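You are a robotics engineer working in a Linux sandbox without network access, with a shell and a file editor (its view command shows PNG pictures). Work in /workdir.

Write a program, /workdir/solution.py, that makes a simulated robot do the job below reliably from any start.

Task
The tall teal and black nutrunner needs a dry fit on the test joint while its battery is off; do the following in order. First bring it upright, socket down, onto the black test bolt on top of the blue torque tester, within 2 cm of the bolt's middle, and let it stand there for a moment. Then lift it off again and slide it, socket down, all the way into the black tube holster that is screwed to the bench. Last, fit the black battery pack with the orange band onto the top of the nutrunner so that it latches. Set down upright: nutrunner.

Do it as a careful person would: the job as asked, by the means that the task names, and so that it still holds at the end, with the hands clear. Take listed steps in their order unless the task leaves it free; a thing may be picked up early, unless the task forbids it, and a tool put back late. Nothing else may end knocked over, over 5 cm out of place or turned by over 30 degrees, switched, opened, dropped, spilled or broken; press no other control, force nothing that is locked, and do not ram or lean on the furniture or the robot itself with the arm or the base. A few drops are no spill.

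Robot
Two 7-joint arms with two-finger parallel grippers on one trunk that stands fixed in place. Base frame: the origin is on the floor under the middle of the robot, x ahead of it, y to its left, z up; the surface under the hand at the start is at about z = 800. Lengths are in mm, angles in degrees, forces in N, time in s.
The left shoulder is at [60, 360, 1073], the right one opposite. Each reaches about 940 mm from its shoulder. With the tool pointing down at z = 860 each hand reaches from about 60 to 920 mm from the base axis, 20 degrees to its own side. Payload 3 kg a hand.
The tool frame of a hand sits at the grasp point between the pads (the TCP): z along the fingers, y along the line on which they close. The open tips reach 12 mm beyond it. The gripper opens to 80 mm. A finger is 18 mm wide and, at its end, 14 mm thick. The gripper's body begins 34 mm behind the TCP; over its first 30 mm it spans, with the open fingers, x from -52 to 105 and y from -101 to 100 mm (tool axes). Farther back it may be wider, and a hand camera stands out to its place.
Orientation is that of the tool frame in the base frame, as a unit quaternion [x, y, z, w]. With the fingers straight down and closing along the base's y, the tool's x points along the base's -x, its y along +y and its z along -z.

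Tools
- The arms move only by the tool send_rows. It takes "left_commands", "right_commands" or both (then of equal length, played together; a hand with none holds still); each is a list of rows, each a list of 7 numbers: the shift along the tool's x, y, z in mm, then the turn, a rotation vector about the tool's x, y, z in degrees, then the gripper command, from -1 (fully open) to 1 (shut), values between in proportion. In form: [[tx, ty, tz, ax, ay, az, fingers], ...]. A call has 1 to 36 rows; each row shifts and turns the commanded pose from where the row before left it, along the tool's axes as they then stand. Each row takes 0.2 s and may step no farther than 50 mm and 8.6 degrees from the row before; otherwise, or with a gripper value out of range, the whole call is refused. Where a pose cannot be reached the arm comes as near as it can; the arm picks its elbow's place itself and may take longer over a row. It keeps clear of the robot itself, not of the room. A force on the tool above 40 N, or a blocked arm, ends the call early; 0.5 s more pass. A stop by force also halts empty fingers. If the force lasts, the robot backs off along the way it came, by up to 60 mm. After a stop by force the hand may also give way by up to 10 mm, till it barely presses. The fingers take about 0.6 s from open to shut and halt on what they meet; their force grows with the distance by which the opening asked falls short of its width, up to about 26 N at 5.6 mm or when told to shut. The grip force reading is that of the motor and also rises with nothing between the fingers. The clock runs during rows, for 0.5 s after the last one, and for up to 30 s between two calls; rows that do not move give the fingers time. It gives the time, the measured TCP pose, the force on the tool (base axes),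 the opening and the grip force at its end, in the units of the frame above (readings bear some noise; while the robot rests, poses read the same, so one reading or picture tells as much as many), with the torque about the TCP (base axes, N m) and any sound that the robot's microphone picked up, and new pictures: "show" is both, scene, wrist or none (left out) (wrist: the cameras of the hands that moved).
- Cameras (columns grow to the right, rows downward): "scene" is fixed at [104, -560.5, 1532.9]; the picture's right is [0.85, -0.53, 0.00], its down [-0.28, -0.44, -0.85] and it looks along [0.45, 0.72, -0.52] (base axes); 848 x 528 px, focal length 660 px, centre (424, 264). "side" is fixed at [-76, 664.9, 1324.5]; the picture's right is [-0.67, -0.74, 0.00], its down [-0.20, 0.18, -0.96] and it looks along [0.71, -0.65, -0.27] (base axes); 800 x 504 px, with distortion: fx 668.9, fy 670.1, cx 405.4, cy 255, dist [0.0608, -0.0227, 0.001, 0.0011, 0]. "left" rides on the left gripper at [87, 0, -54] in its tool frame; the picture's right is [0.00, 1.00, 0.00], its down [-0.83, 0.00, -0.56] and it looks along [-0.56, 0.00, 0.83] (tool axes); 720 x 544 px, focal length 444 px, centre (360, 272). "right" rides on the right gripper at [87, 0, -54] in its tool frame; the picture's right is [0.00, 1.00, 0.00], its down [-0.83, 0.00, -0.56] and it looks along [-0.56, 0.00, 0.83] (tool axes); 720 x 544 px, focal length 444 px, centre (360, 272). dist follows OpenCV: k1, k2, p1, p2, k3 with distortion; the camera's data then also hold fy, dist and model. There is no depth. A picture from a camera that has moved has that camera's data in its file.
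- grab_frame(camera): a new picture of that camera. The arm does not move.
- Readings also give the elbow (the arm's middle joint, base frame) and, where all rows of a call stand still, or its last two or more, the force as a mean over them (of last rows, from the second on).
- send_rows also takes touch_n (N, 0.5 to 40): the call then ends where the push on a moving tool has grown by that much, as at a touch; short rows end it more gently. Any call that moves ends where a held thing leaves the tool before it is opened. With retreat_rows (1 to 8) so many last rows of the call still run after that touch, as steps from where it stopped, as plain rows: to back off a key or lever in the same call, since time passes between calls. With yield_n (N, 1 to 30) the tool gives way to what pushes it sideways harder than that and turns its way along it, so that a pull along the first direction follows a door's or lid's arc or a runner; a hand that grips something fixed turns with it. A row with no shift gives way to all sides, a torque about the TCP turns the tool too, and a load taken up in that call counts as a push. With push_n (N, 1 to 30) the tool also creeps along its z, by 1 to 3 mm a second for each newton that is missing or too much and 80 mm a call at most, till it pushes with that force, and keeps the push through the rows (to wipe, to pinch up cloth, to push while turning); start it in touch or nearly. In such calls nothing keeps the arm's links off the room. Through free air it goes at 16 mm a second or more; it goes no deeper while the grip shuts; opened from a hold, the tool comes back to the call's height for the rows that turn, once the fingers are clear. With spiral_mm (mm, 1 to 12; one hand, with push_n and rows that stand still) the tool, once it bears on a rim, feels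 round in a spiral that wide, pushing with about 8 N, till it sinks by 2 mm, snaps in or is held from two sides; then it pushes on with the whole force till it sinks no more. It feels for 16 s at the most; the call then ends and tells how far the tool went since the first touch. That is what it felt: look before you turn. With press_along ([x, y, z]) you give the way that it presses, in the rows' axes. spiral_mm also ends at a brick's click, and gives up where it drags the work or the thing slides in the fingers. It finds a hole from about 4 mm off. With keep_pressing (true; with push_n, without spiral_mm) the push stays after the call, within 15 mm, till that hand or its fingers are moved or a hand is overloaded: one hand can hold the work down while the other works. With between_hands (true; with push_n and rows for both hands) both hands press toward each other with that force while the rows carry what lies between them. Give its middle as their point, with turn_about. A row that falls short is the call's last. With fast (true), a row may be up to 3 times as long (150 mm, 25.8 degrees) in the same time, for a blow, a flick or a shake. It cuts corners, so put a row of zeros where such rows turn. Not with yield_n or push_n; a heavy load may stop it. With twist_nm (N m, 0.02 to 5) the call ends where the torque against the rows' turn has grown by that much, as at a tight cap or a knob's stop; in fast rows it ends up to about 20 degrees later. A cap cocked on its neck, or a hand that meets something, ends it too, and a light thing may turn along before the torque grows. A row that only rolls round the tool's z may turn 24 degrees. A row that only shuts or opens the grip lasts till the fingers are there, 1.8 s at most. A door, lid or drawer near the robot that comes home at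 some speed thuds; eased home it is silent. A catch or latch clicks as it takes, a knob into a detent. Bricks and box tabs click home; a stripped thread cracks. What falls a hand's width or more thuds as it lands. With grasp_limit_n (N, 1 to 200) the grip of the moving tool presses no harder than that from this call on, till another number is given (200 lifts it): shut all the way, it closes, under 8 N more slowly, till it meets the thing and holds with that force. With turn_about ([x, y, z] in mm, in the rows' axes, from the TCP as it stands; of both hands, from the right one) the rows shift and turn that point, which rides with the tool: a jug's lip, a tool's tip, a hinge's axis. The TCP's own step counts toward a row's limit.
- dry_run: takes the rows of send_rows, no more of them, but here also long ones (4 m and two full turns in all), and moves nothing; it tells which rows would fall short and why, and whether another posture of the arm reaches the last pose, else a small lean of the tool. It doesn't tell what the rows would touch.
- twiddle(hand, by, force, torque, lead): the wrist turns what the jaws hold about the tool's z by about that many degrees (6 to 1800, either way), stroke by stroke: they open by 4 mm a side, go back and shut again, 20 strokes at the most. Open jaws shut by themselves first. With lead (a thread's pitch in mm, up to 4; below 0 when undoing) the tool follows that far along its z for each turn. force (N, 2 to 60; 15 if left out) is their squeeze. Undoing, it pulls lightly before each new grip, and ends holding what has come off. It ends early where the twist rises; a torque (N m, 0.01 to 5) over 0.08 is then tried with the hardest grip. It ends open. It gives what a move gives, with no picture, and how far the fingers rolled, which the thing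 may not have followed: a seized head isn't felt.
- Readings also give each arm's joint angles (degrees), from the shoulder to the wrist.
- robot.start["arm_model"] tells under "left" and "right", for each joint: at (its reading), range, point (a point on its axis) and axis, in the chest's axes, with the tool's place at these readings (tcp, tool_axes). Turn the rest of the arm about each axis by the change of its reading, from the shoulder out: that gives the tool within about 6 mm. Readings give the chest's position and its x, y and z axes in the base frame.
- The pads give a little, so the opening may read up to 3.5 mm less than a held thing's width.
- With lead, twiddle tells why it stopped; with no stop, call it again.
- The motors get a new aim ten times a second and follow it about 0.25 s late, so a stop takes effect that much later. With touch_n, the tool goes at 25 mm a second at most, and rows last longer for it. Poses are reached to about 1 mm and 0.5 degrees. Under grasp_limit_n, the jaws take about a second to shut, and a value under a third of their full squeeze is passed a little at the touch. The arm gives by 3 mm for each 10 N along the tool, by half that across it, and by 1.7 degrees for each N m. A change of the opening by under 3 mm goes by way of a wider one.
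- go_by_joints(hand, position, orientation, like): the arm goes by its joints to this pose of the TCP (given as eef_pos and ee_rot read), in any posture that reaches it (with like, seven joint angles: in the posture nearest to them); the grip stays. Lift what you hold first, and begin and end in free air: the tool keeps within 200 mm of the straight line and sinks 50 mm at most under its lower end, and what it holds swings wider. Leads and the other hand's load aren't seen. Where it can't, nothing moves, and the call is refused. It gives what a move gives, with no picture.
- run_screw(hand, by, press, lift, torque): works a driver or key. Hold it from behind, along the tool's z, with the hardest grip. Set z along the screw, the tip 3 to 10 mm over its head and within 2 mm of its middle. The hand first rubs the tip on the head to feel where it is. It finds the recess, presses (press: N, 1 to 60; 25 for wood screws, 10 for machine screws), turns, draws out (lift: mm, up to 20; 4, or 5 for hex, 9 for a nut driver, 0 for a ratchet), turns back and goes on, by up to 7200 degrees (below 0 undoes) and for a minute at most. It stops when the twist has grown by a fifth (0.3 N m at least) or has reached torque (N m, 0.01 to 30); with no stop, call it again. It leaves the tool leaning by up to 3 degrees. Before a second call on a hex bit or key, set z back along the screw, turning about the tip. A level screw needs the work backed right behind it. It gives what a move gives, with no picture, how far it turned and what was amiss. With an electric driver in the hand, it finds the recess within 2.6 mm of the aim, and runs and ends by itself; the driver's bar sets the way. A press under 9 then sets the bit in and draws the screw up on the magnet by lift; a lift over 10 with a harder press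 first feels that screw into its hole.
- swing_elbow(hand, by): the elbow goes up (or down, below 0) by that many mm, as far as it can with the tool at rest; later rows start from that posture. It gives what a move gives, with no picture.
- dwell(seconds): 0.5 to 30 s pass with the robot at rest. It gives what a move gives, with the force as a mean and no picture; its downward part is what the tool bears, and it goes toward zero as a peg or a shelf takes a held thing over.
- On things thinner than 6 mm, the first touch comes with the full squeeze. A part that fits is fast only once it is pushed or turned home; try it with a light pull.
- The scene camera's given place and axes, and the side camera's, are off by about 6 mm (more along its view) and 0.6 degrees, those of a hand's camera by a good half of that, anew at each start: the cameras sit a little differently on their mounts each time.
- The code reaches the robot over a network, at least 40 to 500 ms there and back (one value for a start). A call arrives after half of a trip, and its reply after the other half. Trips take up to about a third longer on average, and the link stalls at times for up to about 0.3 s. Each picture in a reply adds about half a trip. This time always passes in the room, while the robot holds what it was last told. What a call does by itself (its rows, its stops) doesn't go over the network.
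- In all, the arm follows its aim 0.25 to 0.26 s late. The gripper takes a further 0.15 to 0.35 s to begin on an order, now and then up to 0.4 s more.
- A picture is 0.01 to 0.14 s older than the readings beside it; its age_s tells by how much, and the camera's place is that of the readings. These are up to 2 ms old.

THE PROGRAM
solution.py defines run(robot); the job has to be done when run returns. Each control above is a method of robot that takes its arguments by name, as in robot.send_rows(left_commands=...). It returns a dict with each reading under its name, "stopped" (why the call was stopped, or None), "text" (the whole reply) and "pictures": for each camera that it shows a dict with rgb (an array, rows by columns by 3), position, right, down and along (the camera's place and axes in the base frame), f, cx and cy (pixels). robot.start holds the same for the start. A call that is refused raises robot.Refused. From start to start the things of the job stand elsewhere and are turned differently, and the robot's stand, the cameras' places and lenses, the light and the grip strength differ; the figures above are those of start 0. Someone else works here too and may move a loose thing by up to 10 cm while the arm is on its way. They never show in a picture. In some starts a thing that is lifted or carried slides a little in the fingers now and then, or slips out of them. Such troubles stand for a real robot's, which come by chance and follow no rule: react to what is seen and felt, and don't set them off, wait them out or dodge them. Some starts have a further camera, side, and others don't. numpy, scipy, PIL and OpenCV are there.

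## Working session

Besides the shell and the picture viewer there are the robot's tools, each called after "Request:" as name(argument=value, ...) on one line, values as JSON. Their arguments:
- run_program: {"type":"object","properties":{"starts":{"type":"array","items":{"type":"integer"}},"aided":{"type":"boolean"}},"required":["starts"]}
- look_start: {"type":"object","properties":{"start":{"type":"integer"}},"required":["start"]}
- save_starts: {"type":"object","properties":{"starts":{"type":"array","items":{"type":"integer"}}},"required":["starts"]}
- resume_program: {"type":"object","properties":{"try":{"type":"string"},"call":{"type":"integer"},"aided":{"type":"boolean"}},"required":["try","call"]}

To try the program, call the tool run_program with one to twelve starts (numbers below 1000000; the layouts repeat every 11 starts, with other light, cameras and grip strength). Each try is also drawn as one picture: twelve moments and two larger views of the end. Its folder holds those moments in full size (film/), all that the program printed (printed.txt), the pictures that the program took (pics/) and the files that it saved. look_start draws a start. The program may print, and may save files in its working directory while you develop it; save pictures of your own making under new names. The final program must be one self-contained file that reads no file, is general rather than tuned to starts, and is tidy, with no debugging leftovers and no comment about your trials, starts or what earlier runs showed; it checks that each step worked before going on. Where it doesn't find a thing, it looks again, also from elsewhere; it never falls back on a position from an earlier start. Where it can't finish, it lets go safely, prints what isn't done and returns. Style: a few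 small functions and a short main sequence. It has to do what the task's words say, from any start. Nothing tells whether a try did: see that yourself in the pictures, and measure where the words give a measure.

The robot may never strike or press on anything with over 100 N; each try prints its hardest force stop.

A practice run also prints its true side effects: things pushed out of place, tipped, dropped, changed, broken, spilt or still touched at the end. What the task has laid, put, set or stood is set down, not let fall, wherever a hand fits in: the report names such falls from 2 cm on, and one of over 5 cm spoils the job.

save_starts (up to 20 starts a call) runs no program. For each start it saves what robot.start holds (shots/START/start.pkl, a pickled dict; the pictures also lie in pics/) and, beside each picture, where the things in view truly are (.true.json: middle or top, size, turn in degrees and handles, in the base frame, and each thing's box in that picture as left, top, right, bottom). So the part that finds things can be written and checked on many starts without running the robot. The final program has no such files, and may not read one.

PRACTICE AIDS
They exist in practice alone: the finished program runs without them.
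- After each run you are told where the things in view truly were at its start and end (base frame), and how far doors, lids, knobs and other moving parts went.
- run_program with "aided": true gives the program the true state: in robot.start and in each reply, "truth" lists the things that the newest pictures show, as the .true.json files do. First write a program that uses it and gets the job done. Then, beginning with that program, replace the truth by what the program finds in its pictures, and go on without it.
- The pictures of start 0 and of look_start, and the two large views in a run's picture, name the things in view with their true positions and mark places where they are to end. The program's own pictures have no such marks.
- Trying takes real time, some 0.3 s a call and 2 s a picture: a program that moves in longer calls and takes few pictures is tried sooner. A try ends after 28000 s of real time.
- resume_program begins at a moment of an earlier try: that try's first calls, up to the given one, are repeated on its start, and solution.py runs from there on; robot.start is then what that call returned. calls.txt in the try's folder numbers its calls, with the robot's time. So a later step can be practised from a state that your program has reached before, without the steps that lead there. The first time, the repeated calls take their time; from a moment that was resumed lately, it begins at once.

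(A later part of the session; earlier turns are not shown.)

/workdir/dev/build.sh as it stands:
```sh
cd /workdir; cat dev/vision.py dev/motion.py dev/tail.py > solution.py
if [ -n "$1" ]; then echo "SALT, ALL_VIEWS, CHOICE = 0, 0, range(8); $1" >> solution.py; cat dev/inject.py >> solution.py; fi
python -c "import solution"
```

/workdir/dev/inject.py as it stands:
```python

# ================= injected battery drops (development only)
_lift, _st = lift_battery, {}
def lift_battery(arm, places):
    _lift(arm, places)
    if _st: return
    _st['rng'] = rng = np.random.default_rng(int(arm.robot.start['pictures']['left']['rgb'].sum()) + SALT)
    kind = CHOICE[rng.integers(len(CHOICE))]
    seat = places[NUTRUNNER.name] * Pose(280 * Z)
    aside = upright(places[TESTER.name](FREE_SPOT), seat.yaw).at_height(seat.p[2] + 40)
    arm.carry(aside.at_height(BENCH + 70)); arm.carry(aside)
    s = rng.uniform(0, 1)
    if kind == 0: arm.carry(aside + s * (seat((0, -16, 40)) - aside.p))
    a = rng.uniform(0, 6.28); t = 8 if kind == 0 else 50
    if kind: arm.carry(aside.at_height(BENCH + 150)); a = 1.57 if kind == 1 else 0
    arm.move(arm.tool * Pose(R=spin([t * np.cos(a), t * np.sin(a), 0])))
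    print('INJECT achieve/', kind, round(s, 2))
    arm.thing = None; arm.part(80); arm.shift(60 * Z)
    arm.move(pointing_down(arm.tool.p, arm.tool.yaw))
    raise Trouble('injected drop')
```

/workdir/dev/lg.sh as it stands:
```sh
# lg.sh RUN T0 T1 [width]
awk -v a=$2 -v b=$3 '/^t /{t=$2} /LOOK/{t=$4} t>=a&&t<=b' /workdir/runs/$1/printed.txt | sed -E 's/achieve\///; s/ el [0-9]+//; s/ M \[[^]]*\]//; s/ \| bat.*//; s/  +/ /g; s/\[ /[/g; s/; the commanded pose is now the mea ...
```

```bash
cd /workdir && sed -n 1,420p dev/motion.py
```

```text
# ---------------------------------------------------------------- the arm

class Trouble(Exception):
    """A step has not worked."""


class Line:
    """A hand's straight way to a pose; call it with a share of the way. The wrist turns as its range allows."""

    def __init__(self, arm, goal):
        before, after = (wrap(pose.yaw, heading(pose.p, arm.name) - 45) for pose in (arm.tool, goal))
        self.start, self.shift, self.yaw = arm.tool, goal.p - arm.tool.p, after - before
        self.rest = Pose(R=arm.tool.R.T @ turn("Z", -self.yaw) @ goal.R).rotation

    def __call__(self, share):
        axes = turn("Z", share * self.yaw) @ self.start.R @ spin(share * self.rest)
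        return Pose(self.start.p + share * self.shift, axes)

    def steps(self, step):
        return max(np.linalg.norm(self.shift) / step, (abs(self.yaw) + np.linalg.norm(self.rest)) / 8.2)


class Arm:
    """One arm, the mount of its camera, and the thing it holds with that thing's pose in the hand.

    With a station, a pose on the other arm's load, the hand goes along with that load.
    """

    def __init__(self, robot, name):
        self.robot, self.name, self.reply = robot, name, robot.start
        self.grip, self.mount, self.lookouts = -1.0, Pose(), deque(LOOKOUTS)
        self.other = self.station = self.thing = self.held = None
        self.snapped = False

    def read(self, key):
        return np.array(self.reply[f"{self.name}_{key}"], float)

    @property
    def tool(self):
        return Pose(self.read("eef_pos"), Rotation.from_quat(self.read("ee_rot")).as_matrix())

    @property
    def load(self):
        return self.tool * self.held

    def finger(self, side):
        return self.tool((FINGER + Y * self.read("finger_gap") / 2) * (1, side, 1))

    def rows(self, way):
        """The commands that lead the hand through some poses."""
        steps = [a.inverse() * b for a, b in zip([self.tool, *way], way)]
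        return {f"{self.name}_commands": [np.r_[step.p, step.rotation, self.grip].round(4).tolist() for step in steps]}

    def call(self, control, **arguments):
        try:
            self.reply = self.other.reply = control(**arguments)
        except self.robot.Refused as refusal:
            raise Trouble(f"a move was refused ({refusal})") from None

    def send(self, **arguments):
        self.call(self.robot.send_rows, **arguments)
        self.snapped |= "heard: snap" in self.reply["text"]
        if self.thing and (self.read("finger_gap") < 20 or "left the tool" in self.reply["text"]):
            lost, self.thing = self.thing, None
            raise Trouble(f"the {lost.name} slipped out of the {self.name} hand")

    def move(self, goal, step=40.0, **options):
        """Go straight to a pose; False if a touch that the options ask for ended the move."""
        lines, commands = {self: Line(self, goal)}, {}
        if self.thing and self.other.station:
            lines[self.other] = Line(self.other, goal * self.held * self.other.station)
        steps, ramp = max(line.steps(step) for line in lines.values()), [0.15, 0.4, 0.7] * (step > 5)
        if steps > 30:
            return self.move(lines[self](0.5), step, **options) and self.move(goal, step, **options)
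        shares = np.cumsum([*ramp, *[1] * max(int(steps + 1 - 2 * sum(ramp)), 1), *ramp[::-1], 0, 0])
        for arm, line in lines.items():
            way = [line(share) + -overreach(lines[self](share), self.name) for share in shares / shares[-1]]
            commands |= arm.rows(way if arm is self else [pose + -overreach(pose, arm.name) for pose in way])
        self.send(**commands, **options)
        if "out of reach" in self.reply["text"] or self.reply["stopped"] and not options:
            raise Trouble(f"a move fell short ({self.reply['stopped'] or 'out of reach'})")
        return not self.reply["stopped"]

    def swing(self, goal):
        """Go to a pose by the joints."""
        self.call(self.robot.go_by_joints, hand=self.name, like=POSTURE,
                  position=goal.p.tolist(), orientation=Rotation.from_matrix(goal.R).as_quat().tolist())

    def shift(self, by, step=25.0, **options):
        return self.move(self.tool + by, step, **options)

    def carry(self, goal, step=25.0, **options):
        """Move the held thing to a pose."""
        return self.move(goal * self.held.inverse(), step, **options)

    def wait(self, rows, **options):
        self.send(**self.rows([self.tool] * rows), **options)

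    def force(self):
        self.wait(4)
        return self.read("contact_force" if self.reply["stopped"] else "mean force")

    def part(self, gap):
        """Set the fingers a gap apart."""
        self.grip = max(1 - gap / 40, -1)
        self.wait(4)

    def hold(self, thing, pose):
        """Shut the fingers on a thing; whether they met it."""
        self.grip = 1
        self.wait(5, grasp_limit_n=200)
        if self.read("finger_gap") > 35:
            self.thing, self.held = thing, self.tool.inverse() * pose
        return bool(self.thing)

    def open(self):
        """Ease the squeeze off first, so that the pads do not flick what they held."""
        for force in (12, 5, 2):
            self.wait(3, grasp_limit_n=force)
        self.thing = None
        self.part(self.read("finger_gap") + 4.5)
        self.part(74)

    def step_off(self):
        """Open wide and hop up; just rid of a load, the arm would begin a slower move by sinking onto it."""
        self.part(80)
        self.send(**self.rows([self.tool + 6 * Z] * 3))

    def look(self):
        """A new view, with the fingers masked out."""
        self.wait(1, show="wrist")
        view = View(self.reply["pictures"][self.name], self.mount, self.tool)
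        view.hide(self.finger(-1))
        view.hide(self.finger(1))
        if self.station or self.other.station:
            view.hide(self.other.finger(1))
        return view


# ---------------------------------------------------------------- finding things

def lookouts(arm):
    """Views over the bench, from one place after another."""
    for lookout in arm.lookouts:
        arm.move(pointing_down(*lookout))
        yield arm.look()


def find(arm, *things):
    """Look over the bench for one of the things; returns it and its pose."""
    for view in lookouts(arm):
        if found := search(view, *things):
            return found
    raise Trouble(f"the {things[0].name} is not to be seen")


def look_round(arm, places):
    """find the torque tester and the holster"""
    withdraw(arm.other)
    fixtures, views = [TESTER, HOLSTER], []
    for view in lookouts(arm):
        views.append(view)
        for thing in (NUTRUNNER, *fixtures):
            if thing.name not in places and (found := search(view, thing)):
                places[thing.name] = found[1]
        if all(thing.name in places for thing in fixtures):
            break
    else:
        raise Trouble("the tester or the holster is not to be seen")
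    poses = [places.pop(thing.name) for thing in fixtures]
    for offset, yaw, lean in SIDES:
        arm.move(pointing_down((poses[0].p + poses[1].p) / 2 + offset, yaw, lean))
        views.append(arm.look())
    if NUTRUNNER.name in places:
        for view, part in product(views, NUTRUNNER.parts):
            view.hide(places[NUTRUNNER.name](part.points * (1.15, 1.15, 1)))
    poses, mount = fit(views, fixtures, poses, LEVEL, MOUNT)
    for thing, pose in zip(fixtures, poses):
        DEBUG('cal', thing.name, pose, np.array([100 * support(view, thing, pose) for view in views]).round())
        if sum(support(view, thing, pose) > 0.7 for view in views) < 2:
            raise Trouble(f"the views of the {thing.name} do not agree")
        places[thing.name] = pose
    arm.mount = arm.mount * mount


def look_near(view, thing, pose):
    """Measure a thing at the fingers, where it may have slid or turned from a pose."""
    chance, pivot, best = np.random.default_rng(0), pose(thing.anchor), sighting(view, thing, pose, IN_HAND)
    for k in range(250):
        if best.support > 0.81 - k / 2000:
            break
        start, spread = (best.pose, chance.random() ** 1.5) if k % 2 else (pose, chance.random() ** 0.5)
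        slides = chance.normal(0, spread * SLIDE, (4, 6))
        guesses = [Pose(pivot + slide[:3], spin(slide[3:])) * (start + -pivot) for slide in slides]
        guess = max(guesses, key=lambda guess: match(view, thing, guess, 0)[0])
        best = best_of([best, sighting(view, thing, guess, IN_HAND)])
    DEBUG('near', best.support, k, best.pose)
    if best.support < 0.6:
        raise Trouble(f"the {thing.name} is not to be seen at the fingers")
    return best.pose


def look_at_load(arm):
    """Measure how the held thing sits in the fingers; returns how far its foot has shifted there."""
    left = arm if arm.name == "left" else arm.other
    before, seen = arm.held, look_near(left.look(), arm.thing, arm.load)
    arm.held = arm.tool.inverse() * seen
    DEBUG('held', arm.held.p, np.linalg.norm(arm.held.p - before.p))
    return np.linalg.norm(arm.held.p - before.p)


def see_at(arm, thing, home):
    """Measure a thing that has been let go at home."""
    pose = look_near(arm.look(), thing, home)
    if np.linalg.norm(pose.p - home.p) > 8:
        raise Trouble(f"the {thing.name} is not where it was put")
    return pose


# ---------------------------------------------------------------- handling

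def rise(arm):
    """Open the fingers wide and slowly lift the hand clear."""
    arm.part(80)
    arm.move(arm.tool.at_height(max(arm.tool.p[2], TRAVEL)), 6)


def on_bare_bench(pose, places):
    """Whether a place lies between the robot and the fixtures."""
    return places[TESTER.name].inverse()(pose.p)[1] < -105


def grasps(thing, pose, places):
    """The grasps on a thing that the hand reaches from above; first those upright and clear of the holster."""
    post = places[HOLSTER.name](np.linspace(0 * Z, 295 * Z))

    def merit(grasp):
        hand = pose * grasp
        room = np.linalg.norm((abs(hand.inverse()(post) - (26, 0, -170)) - (79, 101, 136)).clip(0), axis=1).min()
        return min(room, 40) + hand.tilt / 10 - abs(wrap(hand.yaw - heading(hand.p) + 20)) / 180

    return sorted((grasp for grasp in thing.grasps if (pose * grasp).tilt > 130), key=merit, reverse=True)


def reach_for(arm, thing, pose, grasp):
    """Come down round a thing in stages, aiming anew at each, and shut the fingers; whether they hold it."""
    arm.move((pose * grasp).at_height(TRAVEL))
    if thing is not NUTRUNNER:
        arm.move(pose * grasp + 220 * Z, 6, touch_n=3)
    for height in (55, 0) if thing is NUTRUNNER else (150, 80, 0):
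        found = refind(arm.look(), thing, pose)
        if not found:
            return False
        pose = found[1]
        for goal in (pose * grasp).at_height(arm.tool.p[2]), pose * grasp + height * Z:
            if not arm.move(goal, 6, touch_n=3):
                return False
    return arm.hold(thing, pose)


def take_hold(arm, places, thing, pose):
    """Grip a thing by the first grasp for which the hand has room and a clear view."""
    for grasp in grasps(thing, pose, places):
        if reach_for(arm, thing, pose, grasp):
            return
        rise(arm)
    if thing is not TIPPED:
        arm.lookouts.rotate(-1)  # The next search begins from another place.
        raise Trouble(f"the {thing.name} could not be grasped where it was seen")
    take_hold(arm, places, HEMMED_IN, pose)


def let_go(arm):
    """Give the held thing's weight to what is under it, and open gently."""
    for _ in range(6):
        if arm.force()[2] > -2:
            break
        arm.shift(-0.8 * Z, 1)
    arm.open()


def put_down(arm, places):
    """Set the held thing down on the bare bench, upright if the grasp allows it."""
    spot = places[TESTER.name](FREE_SPOT)
    if arm.thing is TIPPED:  # The hand cannot lie level this low; the battery rocks the last few degrees by itself.
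        hand = pointing_down(spot + 70 * Z, -90, -55)
    elif arm.thing is HEMMED_IN:  # It is turned so that the next grasp leans along the bench.
        next_grasp = arm.load * grasps(TIPPED, arm.load, places)[0]
        hand = Pose(spot + 60 * Z, turn("Z", -90 - next_grasp.yaw) @ arm.tool.R)
    else:
        yaw = carried(spot).yaw if arm.other.station else -60 - arm.held.inverse().yaw
        hand = upright(spot + 25 * Z, yaw) * arm.held.inverse()
    for pose in (arm.tool.at_height(hand.p[2] + 90), hand + 90 * Z, hand):
        arm.move(pose, 25)
    if arm.thing is NUTRUNNER:
        with suppress(Trouble):
            bring(arm, upright(arm.load.p, arm.load.yaw))
        if not arm.thing:
            raise Trouble("the nutrunner slipped out before it was set down")
    arm.shift(-80 * Z, 2.5, touch_n=3)
    let_go(arm)
    arm.step_off()
    arm.shift(-70 * arm.tool.R[:, 2], 8)
    rise(arm)


def bring(arm, goal):
    """Carry the held thing to a pose, making up for any shift in the fingers."""
    arm.carry(goal)
    for _ in range(3):
        shifted = look_at_load(arm)
        arm.carry(goal)
        if shifted < 1.5:
            return


def lower_into(arm, home, clearance):
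    """Lower the nutrunner to home; where it catches on an edge, lift it and try just beside."""
    for offset in PROBES:
        if np.linalg.norm(overreach((home + clearance * Z) * arm.held.inverse())) > 1:
            raise Trouble("the nutrunner has turned in the fingers, so that its place is out of reach")
        bring(arm, home + (*offset, clearance))
        arm.shift(-(clearance + 6) * Z, 1.5, touch_n=4)
        DEBUG('probe', arm.load.p - home.p)
        if arm.load.p[2] < home.p[2] + 3:
            return
    raise Trouble("the nutrunner's socket does not go in")


# ---------------------------------------------------------------- the job

def post(guard, collar):
    """Put the right hand's fingers loosely round the nutrunner, so that its head cannot fall through."""
    try:
        guard.swing(collar * Pose(-110 * Z) + 20 * Z)
    except Trouble:
        return print("The right hand cannot get at the nutrunner; the left one carries it alone.")
    guard.station = COLLAR
    guard.move(collar * Pose(-55 * Z), 25)
    guard.move(collar, 8)
    guard.part(46)


def withdraw(guard):
    """Take the right hand off the nutrunner, if it is there, and park it."""
    guard.part(80)
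    if guard.station:
        guard.station = None
        guard.shift(-110 * guard.tool.R[:, 2], 15)
    guard.swing(pointing_down(*PARKING))


def catch(arm, places):
    """Shut the guard's fingers on the nutrunner that has dropped into them, and stand it on the bench."""
    guard = arm.other
    if guard.hold(NUTRUNNER, guard.tool * COLLAR.inverse() + -38 * Z):
        guard.station, arm.station = None, HEAD_GRASP + 60 * Z
        try:
            arm.shift(25 * Z, 8)
            arm.part(80)
            put_down(guard, places)
        finally:
            guard.station, arm.station, guard.thing = COLLAR, None, None


def lift_nutrunner(arm, places):
    """Grip the nutrunner, turn it where it stands, and lift it with the right hand as a guard."""
    take_hold(arm, places, NUTRUNNER, places.pop(NUTRUNNER.name, None) or find(arm, NUTRUNNER)[1])
    if abs(wrap(arm.load.yaw - carried(arm.load.p).yaw)) > 4:
        arm.carry(carried(arm.load.p))
    look_at_load(arm)
    post(arm.other, arm.load * COLLAR)
    bring(arm, arm.load.at_height(BENCH + 110))


def stands_free(arm, home):
    """Let the nutrunner go between the guard's loose fingers; take hold again if it leans on them."""
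    arm.other.part(58)
    let_go(arm)
    with suppress(Trouble):
        if see_at(arm, NUTRUNNER, home).tilt < 0.7:
            return True
    arm.other.part(46)
    if not arm.hold(NUTRUNNER, home):
        raise Trouble("the nutrunner has tipped out of the hand")
    return False


def stand_on_bolt(arm, home):
    """Seat the nutrunner on the bolt, anew till it stands there by itself."""
    for _ in range(6):
        lower_into(arm, home, 12)
        if stands_free(arm, home):
            return
        look_at_load(arm)
        arm.carry(Pose(arm.load.p, home.R), 3)
        arm.other.part(46)
        arm.shift(20 * Z, 8)
    raise Trouble("the nutrunner will not stand on the bolt")


def leave_standing(arm, home):
    """Take both hands off the nutrunner; the left one is centred first, so that it passes the contact plate."""
    withdraw(arm.other)
    arm.step_off()
    arm.move((see_at(arm, NUTRUNNER, home) * (HEAD_GRASP + Y / 2)).at_height(arm.tool.p[2]), 2)
    rise(arm)


def dry_fit(arm, places):
    """stand the nutrunner on the test bolt"""
    home = carried(places[TESTER.name](ON_BOLT * Z))
    lift_nutrunner(arm, places)
    bring(arm, home + 45 * Z)
    stand_on_bolt(arm, home)
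    leave_standing(arm, home)
    arm.robot.dwell(seconds=3)
    places[NUTRUNNER.name] = see_at(arm, NUTRUNNER, home)
```

```bash
cd /workdir && sed -n 420,540p dev/motion.py; cat dev/tail.py
```

```text
    places[NUTRUNNER.name] = see_at(arm, NUTRUNNER, home)


def slide_home(arm, home):
    """Feel the nutrunner's wider shaft into the tube and push it down to the bottom."""
    for _ in range(6):
        arm.wait(10, push_n=4, spiral_mm=4, press_along=(-Z @ arm.tool.R).tolist())
        look_at_load(arm)
        DEBUG('probe', arm.load.p - home.p)
        if arm.load.p[2] < home.p[2] + 4:
            return
        arm.carry(home.at_height(arm.load.p[2] + 3), 3)
    raise Trouble("the nutrunner does not go all the way into the holster")


def holster(arm, places):
    """slide the nutrunner into the holster"""
    home = carried(places[HOLSTER.name](IN_HOLSTER * Z))
    lift_nutrunner(arm, places)
    bring(arm, home * Pose((0, -50, 92)))
    lower_into(arm, home + 44 * Z, 44)
    withdraw(arm.other)
    slide_home(arm, home)
    let_go(arm)
    rise(arm)
    places[NUTRUNNER.name] = see_at(arm, NUTRUNNER, home)


def contacts_reversed(view, pose):
    """Whether the battery's gold contacts are on its -y end, going by the end that faces the camera."""
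    end = 31 * np.sign(pose.inverse()(view.camera.p)[1])
    r, g, b = sample(view.soft, view.project(pose(list(product(range(-16, 17), [end], range(2, 8)))))[None])[0].T
    DEBUG('gold', np.percentile((r - b) / (g + 0.15), 80), end)
    return (np.percentile((r - b) / (g + 0.15), 80) > 0.12) == (end < 0)


def latch(arm, seat):
    """Set the battery on the head and slide it against the contact plate till it snaps in or holds against a pull."""
    arm.snapped = False
    for side in (0, 0, 1.5, -1.5):
        bring(arm, seat * Pose((side, -16, 22)))
        for push, force in ((-30 * Z, 2), (30 * seat.R[:, 1], 5), (-6 * Z, 5)):
            arm.shift(push, 1.5, touch_n=force)
            if arm.snapped:
                return
        arm.shift(10 * Z, 3)
        if arm.force()[2] < -8:
            return arm.shift(-15 * Z, 1.5, touch_n=4)
    raise Trouble("the battery does not latch")


def lift_battery(arm, places):
    """Lift the battery and see which end has the contacts; if it has tipped over, stand it up first."""
    for _ in range(4):
        take_hold(arm, places, *find(arm, BATTERY, TIPPED))
        if arm.thing is BATTERY:
            break
        put_down(arm, places)
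    else:
        raise Trouble("the battery will not stand up")
    arm.shift(25 * Z, 8)
    look_at_load(arm)
    if contacts_reversed(arm.look(), arm.load):
        arm.held = arm.held * upright(0 * Z, 180)


def fit_battery(arm, places):
    """latch the battery onto the nutrunner"""
    seat = places[NUTRUNNER.name] * Pose(280 * Z)
    aside = upright(places[TESTER.name](FREE_SPOT), seat.yaw).at_height(seat.p[2] + 40)
    lift_battery(arm, places)
    height = BENCH + 60 if on_bare_bench(arm.load, places) else aside.p[2]
    for pose in (arm.load.at_height(height), aside.at_height(height), aside, seat * Pose((0, -16, 40))):
        arm.carry(pose)
    look_at_load(arm)
    latch(arm, seat)
    let_go(arm)
    rise(arm)
    see_at(arm, BATTERY, seat)
    arm.shift((-150, 0, 60))


def clear_hand(arm, places):
    """Set down whatever is held, open the fingers and lift the hand clear."""
    for _ in range(2):
        with suppress(Trouble):
            if arm.thing:
                put_down(arm, places)
                withdraw(arm.other)
        with suppress(Trouble):
            if arm.other.station and not arm.thing:
                catch(arm, places)
        with suppress(Trouble):
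            if arm.other.station:
                withdraw(arm.other)
    with suppress(Trouble):
        rise(arm)


def achieve(step, arm, places):
    """Do a step, beginning it anew after any trouble; whether it is done."""
    for _ in range(12):
        try:
            step(arm, places)
            return True
        except Trouble as trouble:
            print(f"Trouble: {trouble}.")
        clear_hand(arm, places)
    return False


def run(robot):
    arm, guard, places = Arm(robot, "left"), Arm(robot, "right"), {}
    arm.other, guard.other = guard, arm
    steps = [look_round, dry_fit, holster, fit_battery]
    while steps and achieve(steps[0], arm, places):
        steps.pop(0)
    for step in steps:
        print(f"Not done: {step.__doc__}.")


# ================= development only
import pickle as _pk, traceback as _tb, inspect as _in
np.set_printoptions(precision=1, suppress=True, linewidth=200)
TMAX = 1800
def _fmt(a):
    if hasattr(a, 'tilt'): return f'{a.p} yaw {wrap(a.yaw):.1f} tilt {a.tilt:.1f}'
    if isinstance(a, (float, np.floating)): return f'{a:.2f}'
    return str(a)
def DEBUG(*a): print('     ', *map(_fmt, a))
_send, _look, _run, _n = Arm.send, Arm.look, run, [0, 0]
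def _where(): return '/'.join(f.function for f in _in.stack()[::-1] if f.filename.endswith('solution.py') and not f.function.startswith(('_', 'run', '<')))
def _s(s, **o):
    if s.reply['time_s'] > TMAX: raise SystemError('dev time limit')
    try: _send(s, **o)
    finally: _log(s, o)
def _log(s, o):
    r, n = s.reply, s.name
    extra = [l.replace('the force on the tool changed by as much as was asked; the commanded pose now lies on the row\'s line, as far along as the tool got', 'touch')[:400] for l in r['text'].split('\n') if l and not l.startswith(('left_', 'right_', 'chest', 'time_s', 'left joints', 'right joints', 'pic', 'Pic', 'stops so far'))]
    if 'show' not in o or r['stopped'] or 'heard' in r['text']:
        print('t', r['time_s'], _where(), s.tool.p, f'yaw {wrap(s.tool.yaw):.0f} el {r[n + "_elbow"][2]:.0f}', 'F', np.array(r.get(n + '_mean force', r[n + '_contact_force'])), 'M', r[n + '_moment'], 'gap', r[n + '_finger_gap'], r[n + '_grasp_force'], 'STOP' if r['stopped'] else '', extra or '', f"| other F {s.other.read('contact_force')} gap {s.other.read('finger_gap')}" if s.other.station else '', np.array(r['right_joint angles']).round().astype(int) if s.other.station or n == 'right' else '')
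def _l(s):
    v = _look(s); r = s.reply
    pic = dict(r['pictures'][s.name]); pic.update(truth=r.get('truth'), tcp=s.tool.p, quat=s.read('ee_rot'), gap=s.read('finger_gap'), mount=(s.mount.p, s.mount.R), held=(s.held.p, s.held.R) if s.thing else None, where=_where(), clear=np.packbits(v.clear))
    pic['rgb'] = cv2.imencode('.png', pic['rgb'])[1].ravel()
    _pk.dump(pic, open(f'shot_{_n[0]:03d}.pkl', 'wb'))
    print('   LOOK', _n[0], 't', r['time_s'], _where(), *[f"| {t['name'][:3]} {t['centre']} {t['yaw']} {t['tilt']}" for t in r.get('truth') or [] if t['name'] in ('cordless nutrunner', 'battery pack')]); _n[0] += 1
    return v
_swing = Arm.swing
def _sw(s, goal):
    try: _swing(s, goal)
    except Trouble as e: print('SWING', e); raise
    _log(s, {})
Arm.send, Arm.look, Arm.swing = _s, _l, _sw
def run(robot):
    res = 'RETURNED'
    try: _run(robot)
    except Exception as e: print(_tb.format_exc()); res = 'CRASH ' + repr(e)
    print(' ' * 2600, res)
```

```bash
cd /workdir && sh dev/lg.sh 060_start93 640 790 260
```

```text
t 641.0 fit_battery/lift_battery/put_down/open/part/wait [566.4 144.8 827. ] yaw 91 F [0. 0.1 -0.1] gap 74.0 0.0 
t 642.7 fit_battery/lift_battery/step_off/part/wait [566.4 144.8 827. ] yaw 91 F [-0.1 0.1 -0.1] gap 79.9 0.1 
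t 644.0 lift_battery/put_down/step_off [565.1 145. 832.3] yaw 91 F [-0. -0. -0.1] gap 79.9 0.0 
t 647.8 fit_battery/put_down/shift/move [564.8 145.1 902.9] yaw 91 F [-0. -0.1 -0. ] gap 79.9 0.0 
t 649.3 fit_battery/lift_battery/rise/part/wait [564.9 145. 902.9] yaw 91 F [0.3 -0.1 0.2] gap 79.9 0.0 
t 655.6 fit_battery/lift_battery/rise/move/move [564.1 144.7 1035. ] yaw 91 F [-0.2 -0. -0.1] gap 79.9 0.1 
t 662.1 fit_battery/lift_battery/rise/move/move [566.7 146.4 1168.1] yaw 91 F [0. -0. -0.3] gap 79.9 0.1 
t 666.6 fit_battery/find/lookouts/move [419.6 139.6 1389.9] yaw 0 F [-0.2 -0.1 -0.2] gap 79.9 0.0 
 LOOK 10 t 667.6 lift_battery/find/lookouts | cor [770.0, 271.0, 955.0] -23.0 1
 fit battery 0.98 0.78 [565.5 120. 824.9] yaw 90.4 tilt 90.0
t 678.0 fit_battery/take_hold/reach_for/move [563.9 146.4 1171.2] yaw -90 F [0.2 -0.1 -0.1] gap 79.9 0.0 
t 684.9 fit_battery/take_hold/reach_for/move [567.8 148.7 1045.5] yaw -90 F [-0.1 0.1 -0.1] gap 79.9 0.1 
 LOOK 11 t 685.8 lift_battery/take_hold/reach_for | cor [770.0, 271.0, 955.0] -23.0 1
 fit battery 0.99 0.79 [565.4 120.6 824.6] yaw 90.4 tilt 90.0
t 688.4 fit_battery/take_hold/reach_for/move [565.1 149.3 1044.3] yaw -90 F [0.3 -0. -0.1] gap 79.9 0.1 
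t 693.0 fit_battery/take_hold/reach_for/move [564.4 148.3 975.8] yaw -90 F [0.1 -0.1 -0.2] gap 79.9 0.0 
 LOOK 12 t 693.9 lift_battery/take_hold/reach_for | cor [770.0, 271.0, 955.0] -23.0 1
 fit battery 0.94 0.80 [565.4 121. 825.1] yaw 90.6 tilt 90.0
t 696.6 fit_battery/take_hold/reach_for/move [565.2 148.9 974.5] yaw -89 F [-0.2 0.2 0.1] gap 79.9 0.0 
t 701.1 fit_battery/take_hold/reach_for/move [564. 149.5 904.7] yaw -89 F [-0.1 -0.1 0. ] gap 79.9 0.0 
 LOOK 13 t 702.0 lift_battery/take_hold/reach_for | cor [770.0, 271.0, 955.0] -23.0 1
 fit battery 0.86 0.86 [565.3 121. 825.3] yaw 90.5 tilt 90.0
t 704.7 fit_battery/take_hold/reach_for/move [566. 148.9 905. ] yaw -90 F [0.1 -0.1 0.4] gap 79.9 0.0 
t 709.6 fit_battery/take_hold/reach_for/move [565.5 148.6 825.2] yaw -90 F [0.2 0.4 -0. ] gap 79.9 0.0 
t 711.7 fit_battery/lift_battery/reach_for/hold/wait [565.2 149. 825.2] yaw -90 F [-0.1 0.1 -0.2] gap 62.0 28.5 
t 714.1 lift_battery/put_down/move [564.3 149.6 954.8] yaw -89 F [-0.4 -0.7 0.1] gap 0.0 20.8 STOP ['stopped in row 9 (left hand): the held thing left the tool'] 
Trouble: the battery slipped out of the left hand.
t 716.2 rise/part/wait [564.4 149.6 954.7] yaw -89 F [-0. -0.2 0.1] gap 79.9 0.1 
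t 721.8 rise/move/move [563.5 148.4 1062.8] yaw -89 F [-0.2 0.1 -0.1] gap 79.9 0.2 
t 727.3 rise/move/move [565.7 151.2 1169.3] yaw -89 F [0.4 -0.1 0.1] gap 79.9 0.0 
t 732.4 fit_battery/find/lookouts/move [419.4 139.1 1390.8] yaw -0 F [0.1 0.2 0.5] gap 79.9 0.1 
 LOOK 14 t 733.3 lift_battery/find/lookouts | cor [770.0, 271.0, 955.0] -23.0 1
 fit battery 0.98 0.74 [561. 121.7 824.9] yaw 91.0 tilt 90.0
t 743.9 fit_battery/take_hold/reach_for/move [558.2 152.4 1169.2] yaw -89 F [0.3 0. -0. ] gap 79.9 0.1 
t 750.6 fit_battery/take_hold/reach_for/move [560.7 149.7 1043.4] yaw -89 F [-0.1 -0.1 -0.1] gap 79.9 0.0 
 LOOK 15 t 751.5 lift_battery/take_hold/reach_for | cor [770.0, 271.0, 955.0] -23.0 1
 fit battery 0.99 0.83 [561. 121.9 824.4] yaw 91.3 tilt 90.0
t 754.2 fit_battery/take_hold/reach_for/move [560.7 149.6 1043.4] yaw -89 F [-0.2 -0.3 -0.2] gap 79.9 0.1 
t 758.6 fit_battery/take_hold/reach_for/move [561.2 149.7 976.1] yaw -89 F [-0.1 0.2 -0.5] gap 79.9 0.1 
 LOOK 16 t 759.5 lift_battery/take_hold/reach_for | cor [770.0, 271.0, 955.0] -23.0 1
 fit battery 0.93 0.82 [561. 122.5 824.8] yaw 91.1 tilt 90.0
t 762.2 fit_battery/take_hold/reach_for/move [561. 150.5 975.3] yaw -89 F [-0.2 -0.1 0.1] gap 79.9 0.0 
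t 766.8 fit_battery/take_hold/reach_for/move [560.5 151.4 905.1] yaw -89 F [0.1 -0.3 -0.1] gap 79.9 0.0 
 LOOK 17 t 767.8 lift_battery/take_hold/reach_for | cor [770.0, 271.0, 955.0] -23.0 1
 fit battery 0.86 0.86 [561.2 122.2 825.3] yaw 91.1 tilt 90.0
t 770.5 fit_battery/take_hold/reach_for/move [561.4 149.6 904.9] yaw -89 F [-0.1 0.2 0. ] gap 79.9 0.2 
t 775.3 fit_battery/take_hold/reach_for/move [560.3 150.7 825.3] yaw -89 F [-0.3 0.2 -0.4] gap 79.9 0.0 
t 777.4 fit_battery/lift_battery/reach_for/hold/wait [560.3 150.7 825.4] yaw -89 F [0.2 -0.1 0.4] gap 61.9 28.9 
t 780.3 lift_battery/put_down/move [560.9 149. 959.5] yaw -89 F [-0. -0. -3.5] gap 61.9 28.6 
t 783.9 lift_battery/put_down/move [564.4 143.9 962.1] yaw -90 F [0.7 0.1 1.3] gap 0.0 23.1 STOP ['heard: thud', 'stopped in row 15 (left hand): the held thing left the tool'] 
Trouble: the battery slipped out of the left hand.
t 786.0 rise/part/wait [564.4 144. 962. ] yaw -90 F [-0.1 -0. -0.2] gap 79.9 0.0 
```

```bash
cd /workdir && sh dev/lg.sh 060_start93 786 1800 220 | grep -v "reach_for/move\|rise\|LOOK\|part/wait\|open/wait" | cut -c1-220 | head -120
```

```text
t 801.5 fit_battery/find/lookouts/move [418.2 140.6 1391.2] yaw 0 F [0.2 0.1 -0.1] gap 79.9 0.0 
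 fit battery 0.98 0.75 [606.8 100.4 824.9] yaw -101.6 tilt 90.0
 fit battery 0.98 0.84 [607.3 99.9 824.7] yaw -101.7 tilt 90.0
 fit battery 0.92 0.81 [606.9 99.8 825.1] yaw -101.7 tilt 90.0
 fit battery 0.86 0.79 [606.9 99.8 825.4] yaw -101.7 tilt 90.0
t 846.3 fit_battery/lift_battery/reach_for/hold/wait [600.7 73.5 826. ] yaw 78 F [0. 0. 0.1] gap 61.7 29.2 
t 849.2 lift_battery/put_down/move [601.8 72.5 959.5] yaw 79 F [0.1 -0.2 -3.6] gap 61.7 28.7 
t 855.3 lift_battery/put_down/move [572.7 129.1 961. ] yaw -54 F [-0.2 -1.2 -0.5] gap 0.0 21.2 STOP ['heard: thud', 'stopped in row 28 (left hand): the held thing left the tool'] 
Trouble: the battery slipped out of the left hand.
t 872.0 fit_battery/find/lookouts/move [418.8 141.7 1390.8] yaw -0 F [0. -0.2 -0.1] gap 80.3 0.1 
 fit battery 0.78 0.69 [607.8 101.1 852. ] yaw 154.5 tilt 180.0
 fit battery 1.00 0.81 [609.4 99.7 851.4] yaw 153.5 tilt 180.0
 fit battery 0.93 0.73 [609.4 99.8 851.3] yaw 153.4 tilt 180.0
 fit battery 0.63 0.61 [609.2 99.6 852.3] yaw 153.3 tilt 180.0
 fit battery 0.58 0.75 [607. 100.8 851.6] yaw 153.4 tilt 180.0
 fit battery 0.77 0.81 [609.6 101.2 851.8] yaw 153.5 tilt 180.0
 fit battery 0.66 0.79 [609.2 100.8 852.1] yaw 153.3 tilt 180.0
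 fit battery 0.69 0.82 [609.2 100.9 852.1] yaw 153.4 tilt 180.0
t 988.5 fit_battery/lift_battery/take_hold/reach_for/hold/wait [609.5 101.9 824.8] yaw -117 F [0.1 0. 0.3] gap 50.0 29.3 
t 991.4 lift_battery/put_down/move [609.3 99.8 950.7] yaw -117 F [-0.1 -0. -3.3] gap 50.0 29.0 
t 998.3 lift_battery/put_down/move [565.8 145.2 949.9] yaw 90 F [-0.4 -0.1 -3.4] gap 50.0 29.9 
t 1001.0 lift_battery/put_down/move [564.2 145.2 861. ] yaw 90 F [0. -0.1 -3.4] gap 50.0 29.0 
t 1005.1 fit_battery/lift_battery/shift/move/move [564.9 145.3 824.8] yaw 90 F [0. -0.5 -2.7] gap 50.0 29.0 STOP ['stopped in row 17 (left hand): touch'] 
t 1006.6 fit_battery/lift_battery/let_go/force/wait [565. 145.3 824.8] yaw 90 F [-0.2 -0.2 -2.8] gap 50.0 29.4 
t 1007.9 fit_battery/lift_battery/let_go/shift/move [565.7 144.4 824.8] yaw 90 F [0.2 -0.1 -3.3] gap 50.0 29.5 
t 1009.4 fit_battery/lift_battery/let_go/force/wait [565.7 144.5 824.8] yaw 90 F [-0.1 -0.1 -3.3] gap 50.0 28.5 
t 1010.7 fit_battery/lift_battery/let_go/shift/move [565.7 144.4 824.7] yaw 90 F [0.2 -0. -0.5] gap 50.0 29.3 
t 1012.2 fit_battery/lift_battery/let_go/force/wait [565.7 144.4 824.7] yaw 90 F [0.3 0. -0.2] gap 50.0 28.8 
t 1024.4 lift_battery/put_down/step_off [564.7 146.1 829.9] yaw 90 F [-0.3 -0.1 0.2] gap 79.6 0.1 
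t 1028.1 fit_battery/put_down/shift/move [564.6 144.9 899.6] yaw 90 F [0.2 0.1 0.2] gap 79.6 0.0 
t 1046.9 fit_battery/find/lookouts/move [418.2 138.1 1391.8] yaw -0 F [-0.1 0.1 0.1] gap 79.6 0.0 
 fit battery 0.78 0.76 [563.6 146.3 852. ] yaw 0.5 tilt 180.0
 fit battery 1.00 0.86 [565. 146.4 851.3] yaw 0.4 tilt 180.0
 fit battery 0.91 0.82 [565.2 146.3 851.5] yaw 0.2 tilt 180.0
 fit battery 0.64 0.67 [565.1 146.6 852.2] yaw 0.3 tilt 180.0
 fit battery 0.55 0.83 [563.3 145.4 851.9] yaw 0.3 tilt 180.0
 fit battery 0.76 0.76 [565.1 146.8 851.7] yaw 0.3 tilt 180.0
 fit battery 0.74 0.84 [564.9 146. 851.8] yaw 0.3 tilt 180.0
 fit battery 0.73 0.73 [565.2 146.2 852.1] yaw 0.3 tilt 180.0
t 1164.5 fit_battery/lift_battery/take_hold/reach_for/hold/wait [565.1 146.6 827. ] yaw -90 F [-0.2 -0.1 0.1] gap 49.9 29.5 
t 1167.4 lift_battery/put_down/move [565. 147.2 950.6] yaw -90 F [0.1 0.1 -3.8] gap 49.9 29.2 
t 1169.9 lift_battery/put_down/move [564.4 144.1 950.2] yaw -90 F [0.1 0.3 -3.2] gap 49.9 29.4 
t 1172.7 lift_battery/put_down/move [565.2 145.8 858.9] yaw -90 F [-0.2 -0.2 -3.5] gap 49.9 29.1 
t 1176.5 fit_battery/lift_battery/shift/move/move [565.4 145.1 827. ] yaw -90 F [0.7 0.8 -3.4] gap 49.9 28.9 STOP ['stopped in row 16 (left hand): touch'] 
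t 1178.0 fit_battery/lift_battery/let_go/force/wait [565.3 145. 827. ] yaw -90 F [0. 0.1 -3.2] gap 49.9 29.4 
t 1179.3 fit_battery/lift_battery/let_go/shift/move [565.3 145. 827. ] yaw -90 F [0.2 -0. -3.2] gap 49.9 28.6 
t 1180.8 fit_battery/lift_battery/let_go/force/wait [565.3 145. 827. ] yaw -90 F [0.4 0.1 -3. ] gap 49.9 28.4 
t 1182.1 fit_battery/lift_battery/let_go/shift/move [565. 144.8 826.9] yaw -90 F [1.5 0.9 2.1] gap 49.9 29.0 
t 1183.6 fit_battery/lift_battery/let_go/force/wait [565. 144.7 826.9] yaw -90 F [2.1 1.1 2.4] gap 49.9 29.0 
t 1195.2 lift_battery/put_down/step_off [565.9 145.7 829.2] yaw -90 F [-0.3 -0.1 -0.1] gap 79.9 0.1 
t 1198.9 fit_battery/put_down/shift/move [566. 145.2 900.3] yaw -90 F [0.1 0.2 0.2] gap 79.9 0.1 
t 1217.5 fit_battery/find/lookouts/move [419.2 141.3 1388.8] yaw 0 F [0.1 0. 0.3] gap 79.9 0.0 
 fit battery 0.78 0.75 [562. 144.3 852. ] yaw 0.1 tilt 180.0
 fit battery 1.00 0.82 [563.5 144.6 851.3] yaw -0.2 tilt 180.0
 fit battery 0.92 0.82 [563.6 144.3 851.4] yaw -0.2 tilt 180.0
 fit battery 0.64 0.69 [563.6 144.7 852.2] yaw -0.3 tilt 180.0
t 1262.8 fit_battery/lift_battery/reach_for/hold/wait [562.8 145.2 824.6] yaw -90 F [-0.5 0.2 2.7] gap 50.0 28.9 
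t 1265.8 lift_battery/put_down/move [563.6 146.2 959.7] yaw -90 F [0.2 -0.2 -3.3] gap 50.0 29.0 
t 1269.5 lift_battery/put_down/move [566.6 143.5 959.3] yaw -90 F [-0. -0.1 -3.3] gap 50.0 29.1 
t 1272.2 lift_battery/put_down/move [563.4 146. 871. ] yaw -90 F [-0.2 0.1 -4. ] gap 50.0 29.0 
t 1276.1 fit_battery/lift_battery/shift/move/move [564. 144.3 837.7] yaw -90 F [-0.1 -0.1 -2.9] gap 50.0 29.2 STOP ['stopped in row 16 (left hand): touch'] 
t 1277.6 fit_battery/lift_battery/let_go/force/wait [564. 144.2 837.8] yaw -90 F [-0.1 0.2 -3.4] gap 50.0 28.7 
t 1278.9 fit_battery/lift_battery/let_go/shift/move [564.2 143.9 837.7] yaw -90 F [-0.3 0.4 -1. ] gap 50.0 28.5 
t 1280.4 fit_battery/lift_battery/let_go/force/wait [564.2 143.9 837.7] yaw -90 F [-0.3 -0. -0.3] gap 50.0 29.1 
t 1291.6 lift_battery/put_down/step_off [564.4 144.6 842. ] yaw -90 F [-0.1 0.2 -0.3] gap 80.1 0.0 
t 1293.5 fit_battery/put_down/shift/move [562.9 126.7 855.6] yaw -90 F [0. 0. 0.5] gap 80.1 0.1 ['left hand OOR: row 6 (row 6: joint 1, 2 at its end (1 is at the shoulder); short by 10.0 mm and 0.0 degrees)'] 
Trouble: a move fell short (out of reach).
t 1308.8 fit_battery/find/lookouts/move [420.8 141.9 1389.7] yaw -0 F [0. 0.2 0.1] gap 80.1 0.1 
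 fit battery 0.98 0.71 [563.9 172.2 830.9] yaw 90.2 tilt 90.0
 fit battery 0.92 0.81 [564. 171.4 830.5] yaw 71.0 tilt 90.0
 fit battery 0.91 0.83 [564. 171.6 830.6] yaw 148.1 tilt 90.0
 fit battery 0.96 0.80 [564. 171.4 831.5] yaw 117.1 tilt 90.0
 fit battery 0.93 0.80 [563.6 171.7 830.1] yaw 75.3 tilt 90.0
 fit battery 0.93 0.85 [563.7 171.9 830.4] yaw -100.6 tilt 90.0
 fit battery 0.94 0.79 [563.6 171.9 831.4] yaw -112.8 tilt 90.0
t 1406.1 fit_battery/lift_battery/take_hold/reach_for/hold/wait [565.6 146.2 830.9] yaw 0 F [-0.1 0.4 0.1] gap 52.3 28.5 
t 1409.5 lift_battery/put_down/move [563.9 146.7 950.6] yaw 0 F [-0.3 0.2 -0.3] gap 0.1 22.5 STOP ['heard: thud', 'stopped in row 11 (left hand): the held thing left the tool'] 
Trouble: the battery slipped out of the left hand.
t 1426.1 fit_battery/find/lookouts/move [420.2 139.9 1390.2] yaw 0 F [-0.5 0.1 -0.1] gap 80.0 0.0 
 fit battery 0.97 0.74 [580.4 174.8 830.9] yaw 98.7 tilt 90.0
 fit battery 0.92 0.84 [580.9 173.9 830.6] yaw 79.1 tilt 90.0
 fit battery 0.90 0.82 [580.9 173.9 830.7] yaw 154.7 tilt 90.0
 fit battery 0.96 0.83 [580.8 174. 831.2] yaw 114.2 tilt 90.0
 fit battery 0.85 0.83 [580.4 174.6 830.6] yaw 169.3 tilt 90.0
 fit battery 0.85 0.78 [580.4 174.4 830.8] yaw 179.3 tilt 90.0
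 fit battery 0.92 0.84 [580.5 174.3 831.6] yaw -175.2 tilt 90.0
t 1525.4 fit_battery/lift_battery/take_hold/reach_for/hold/wait [583.5 149.5 831.8] yaw -86 F [-0.3 -0.2 0.1] gap 50.2 29.2 
t 1528.1 lift_battery/put_down/move [583.1 150.2 948.2] yaw -86 F [-1. 1. -0.3] gap 0.0 21.6 STOP ['stopped in row 11 (left hand): the held thing left the tool'] 
Trouble: the battery slipped out of the left hand.
t 1546.0 fit_battery/find/lookouts/move [421.2 141.5 1389.9] yaw -0 F [-0.1 -0.1 0.1] gap 79.8 0.0 
 fit battery 0.86 0.70 [566.8 166. 830.9] yaw 93.2 tilt 90.0
 fit battery 0.93 0.83 [567. 165.4 830.6] yaw 73.0 tilt 90.0
 fit battery 0.91 0.82 [566.9 165.6 830.6] yaw 144.2 tilt 90.0
 fit battery 0.96 0.89 [566.8 165.4 831.4] yaw 122.2 tilt 90.0
 fit battery 0.94 0.79 [566.4 165.8 830.3] yaw -165.0 tilt 90.0
 fit battery 0.93 0.80 [566.7 165.9 830.5] yaw -109.4 tilt 90.0
 fit battery 0.94 0.76 [566.5 165.8 831.2] yaw -138.0 tilt 90.0
t 1643.0 fit_battery/lift_battery/take_hold/reach_for/hold/wait [563.6 140.1 832.2] yaw -5 F [-0.1 0. 0.1] gap 51.6 28.9 
t 1645.5 lift_battery/put_down/move [564.1 140.4 945.5] yaw -5 F [-0.5 -0.2 0.8] gap 0.3 20.5 STOP ['stopped in row 10 (left hand): the held thing left the tool'] 
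Trouble: the battery slipped out of the left hand.
t 1662.5 fit_battery/find/lookouts/move [418.8 140.6 1388.8] yaw -0 F [-0.3 -0.2 -0.2] gap 79.9 0.2 
 fit battery 0.98 0.72 [562.8 166.4 830.9] yaw 140.1 tilt 90.0
 fit battery 0.84 0.83 [563.5 165.6 830.5] yaw 85.7 tilt 90.0
 fit battery 0.91 0.87 [563.3 165.6 830.5] yaw 152.6 tilt 90.0
 fit battery 0.96 0.85 [563.2 165.5 831.4] yaw 121.7 tilt 90.0
 fit battery 0.93 0.77 [562.5 165.8 830.1] yaw 143.7 tilt 90.0
 fit battery 0.93 0.79 [563. 165.9 830.4] yaw -133.1 tilt 90.0
 fit battery 0.94 0.82 [562.5 166. 831.3] yaw -138.9 tilt 90.0
t 1759.2 fit_battery/lift_battery/take_hold/reach_for/hold/wait [560.3 140.7 831.4] yaw -5 F [0.1 -0.1 0.1] gap 51.9 29.0 
t 1762.1 lift_battery/put_down/move [559.9 140.5 948.5] yaw -5 F [-0.3 0.2 -3.8] gap 51.9 28.8 
t 1767.0 lift_battery/put_down/move [564. 143.8 952. ] yaw -150 F [-0.2 -0.3 -0.5] gap 0.1 22.6 STOP ['heard: thud', 'stopped in row 21 (left hand): the held thing left the tool'] 
Trouble: the battery slipped out of the left hand.
t 1786.2 fit_battery/find/lookouts/move [420.4 139.9 1390.3] yaw 0 F [0.5 -0.1 -0. ] gap 79.6 0.1 
 fit battery 0.90 0.67 [635.7 133.3 830.9] yaw 76.0 tilt 90.0
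```

```bash
cd /workdir && cp dev/vision.py dev/vision_v8.py && cp dev/motion.py dev/motion_v8.py && sh dev/build.sh && tail -5 solution.py
```

```text
def run(robot):
    res = 'RETURNED'
    try: _run(robot)
    except Exception as e: print(_tb.format_exc()); res = 'CRASH ' + repr(e)
    print(' ' * 2600, res)
```

Request:
run_program(starts=[114,115,116,117,118,119,120,121,122,123,124,125], aided=true)

```text
start 114: the program ran to its end; ended at 491 s after 178 calls; force stops 0; side effects: none; picture: runs/061_start114/film.png
truly, at the start (base frame, mm): cordless nutrunner middle [399.0, 296.0, 940.0], turned -179.0 degrees; torque tester middle [680.0, 125.0, 826.0], turned -90.0 degrees; tool holster top [720.0, 270.0, 812.0], turned -90.0 degrees; direction switch middle [369.0, 302.0, 1062.0], slid to 0.0 (shut 0.0, open 12.0); pallet switch middle [675.0, 455.0, 882.0], turned to 0.0 degrees (shut 0.0, open 90.0)
truly, at the end (base frame, mm): cordless nutrunner middle [720.0, 271.0, 955.0], turned -21.0 degrees; torque tester middle [680.0, 125.0, 826.0], turned -90.0 degrees; tool holster top [720.0, 270.0, 812.0], turned -90.0 degrees; battery pack middle [721.0, 274.0, 1121.0], turned -20.0 degrees; direction switch middle [746.0, 257.0, 1078.0], slid to 0.1 (shut 0.0, open 12.0); nutrunner trigger middle [730.0, 297.0, 1015.0], slid to -0.0 (shut 0.0, open 6.0); seat pan middle [729.0, -510.0, 843.0], turned -90.0 degrees; left nest clamp middle [705.0, -269.0, 882.0], turned to 0.0 degrees (shut 0.0, open 100.0); right nest clamp middle [705.0, -751.0, 882.0], turned to 0.0 degrees (shut 0.0, open 100.0); pallet switch middle [675.0, 455.0, 882.0], turned to 0.0 degrees (shut 0.0, open 90.0); emergency stop button middle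 [770.0, 440.0, 898.0], slid to 0.0 (shut 0.0, open 8.0); test bolt middle [700.0, 125.0, 856.0], turned to -0.0 degrees (shut 0.0, open 790.0); alignment pin middle [645.0, -200.0, 827.0], turned -70.0 degrees
truly, parts that move: direction switch slides from 0 (shut) to 12 (open) mm: 0 at the start, 0 to 0.1 on the way, 0.1 at the end; pallet switch turns from 0 (shut) to 90 (open) degrees: 0 at the start, 0 to 0 on the way, 0 at the end; left nest clamp turns from 0 (shut) to 100 (open) degrees: 0 at the start, 0 to 0 on the way, 0 at the end; right nest clamp turns from 0 (shut) to 100 (open) degrees: 0 at the start, 0 to 0 on the way, 0 at the end; nutrunner trigger slides from 0 (shut) to 6 (open) mm: -0 at the start, -0 to -0 on the way, -0 at the end; test bolt turns from 0 (shut) to 790 (open) degrees: 0 at the start, 0 to 0 on the way, -0 at the end; emergency stop button slides from 0 (shut) to 8 (open) mm: 0 at the start, 0 to 0 on the way, 0 at the end; scanner trigger slides from 0 (shut) to 4 (open) mm: -0 at the start, -0 to -0 on the way, -0 at the end
                                                                                                                                                                                                                                                                                                                                                                                                                                                                                                                                                                                                                                                                                                                                                                                                                                                                                                                                                                                                                                                                                                                                                                                                                                                                                                                                                               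                                                                                                                                                                                                                                                                                                                                                                                                                                                                                                                                                                                                                                                                                                                                                                                                                                                                                                                                                                                                                                                                                                                                                                                                                            RETURNED

start 115: the program ran to its end; ended at 472 s after 177 calls; force stops 0; side effects: none; picture: runs/061_start115/film.png
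truly, at the start (base frame, mm): cordless nutrunner middle [582.0, 83.0, 940.0], turned 170.0 degrees; torque tester middle [730.0, 125.0, 826.0], turned -90.0 degrees; tool holster top [770.0, 270.0, 812.0], turned -90.0 degrees; direction switch middle [554.0, 94.0, 1062.0], slid to 0.0 (shut 0.0, open 12.0); nutrunner trigger middle [577.0, 56.0, 1000.0], slid to -0.0 (shut 0.0, open 6.0)
truly, at the end (base frame, mm): cordless nutrunner middle [771.0, 271.0, 955.0], turned -23.0 degrees; torque tester middle [730.0, 125.0, 826.0], turned -90.0 degrees; tool holster top [770.0, 270.0, 812.0], turned -90.0 degrees; battery pack middle [772.0, 273.0, 1121.0], turned -23.0 degrees; direction switch middle [796.0, 256.0, 1077.0], slid to 0.0 (shut 0.0, open 12.0); nutrunner trigger middle [781.0, 297.0, 1014.0], slid to -0.0 (shut 0.0, open 6.0); seat pan middle [779.0, -510.0, 843.0], turned -90.0 degrees; left nest clamp middle [755.0, -270.0, 882.0], turned to 0.0 degrees (shut 0.0, open 100.0); pallet switch middle [725.0, 455.0, 882.0], turned to 0.0 degrees (shut 0.0, open 90.0); emergency stop button middle [820.0, 440.0, 898.0], slid to 0.0 (shut 0.0, open 8.0); test bolt middle [750.0, 125.0, 856.0], turned to 0.0 degrees (shut 0.0, open 790.0); alignment pin middle [695.0, -200.0, 827.0], turned -70.0 degrees
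truly, parts that move: direction switch slides from 0 (shut) to 12 (open) mm: 0 at the start, 0 to 0 on the way, 0 at the end; nutrunner trigger slides from 0 (shut) to 6 (open) mm: -0 at the start, -0 to -0 on the way, -0 at the end; left nest clamp turns from 0 (shut) to 100 (open) degrees: 0 at the start, 0 to 0 on the way, 0 at the end; test bolt turns from 0 (shut) to 790 (open) degrees: 0 at the start, 0 to 0 on the way, 0 at the end; pallet switch turns from 0 (shut) to 90 (open) degrees: 0 at the start, 0 to 0 on the way, 0 at the end; emergency stop button slides from 0 (shut) to 8 (open) mm: 0 at the start, 0 to 0 on the way, 0 at the end; scanner trigger slides from 0 (shut) to 4 (open) mm: -0 at the start, -0 to -0 on the way, -0 at the end; slide switch turns from 0 (shut) to 90 (open) degrees: 0 at the start, 0 to 0 on the way, 0 at the end
                                                                                                                                                                                                                                                                                                                                                                                                                                                                                                                                                                                                                                                                                                                                                                                                                                                                                                                                                                                                                                                                                                                                                                                                                                                                                                                                                                                                                                                                                                                                                                                            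                                                                                                                                                                                                                                                                                                                                                                                                                                                                                                                                                                                                                                                                                                                                                                                                                                                                                                                                                                                               RETURNED

start 116: the program ran to its end; ended at 365 s after 149 calls; force stops 0; side effects: none; picture: runs/061_start116/film.png
truly, at the start (base frame, mm): cordless nutrunner middle [490.0, -26.0, 940.0], turned 139.0 degrees; torque tester middle [680.0, 25.0, 826.0], turned -90.0 degrees; tool holster top [720.0, 170.0, 812.0], turned -90.0 degrees; direction switch middle [471.0, -2.0, 1062.0], slid to 0.0 (shut 0.0, open 12.0); pallet switch middle [675.0, 355.0, 882.0], turned to 0.0 degrees (shut 0.0, open 90.0); emergency stop button middle [770.0, 340.0, 898.0], slid to 0.0 (shut 0.0, open 8.0); nutrunner trigger middle [472.0, -47.0, 1000.0], slid to -0.0 (shut 0.0, open 6.0); slide switch middle [675.0, 445.0, 882.0], turned to 0.0 degrees (shut 0.0, open 90.0); reset button middle [765.0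, 445.0, 876.0], slid to -0.0 (shut 0.0, open 4.0); clamp switch middle [675.0, 535.0, 882.0], turned to 0.0 degrees (shut 0.0, open 90.0); feeder switch middle [765.0, 535.0, 882.0], turned to 0.0 degrees (shut 0.0, open 90.0); test bolt middle [700.0, 25.0, 856.0], turned to 0.0 degrees (shut 0.0, open 790.0)
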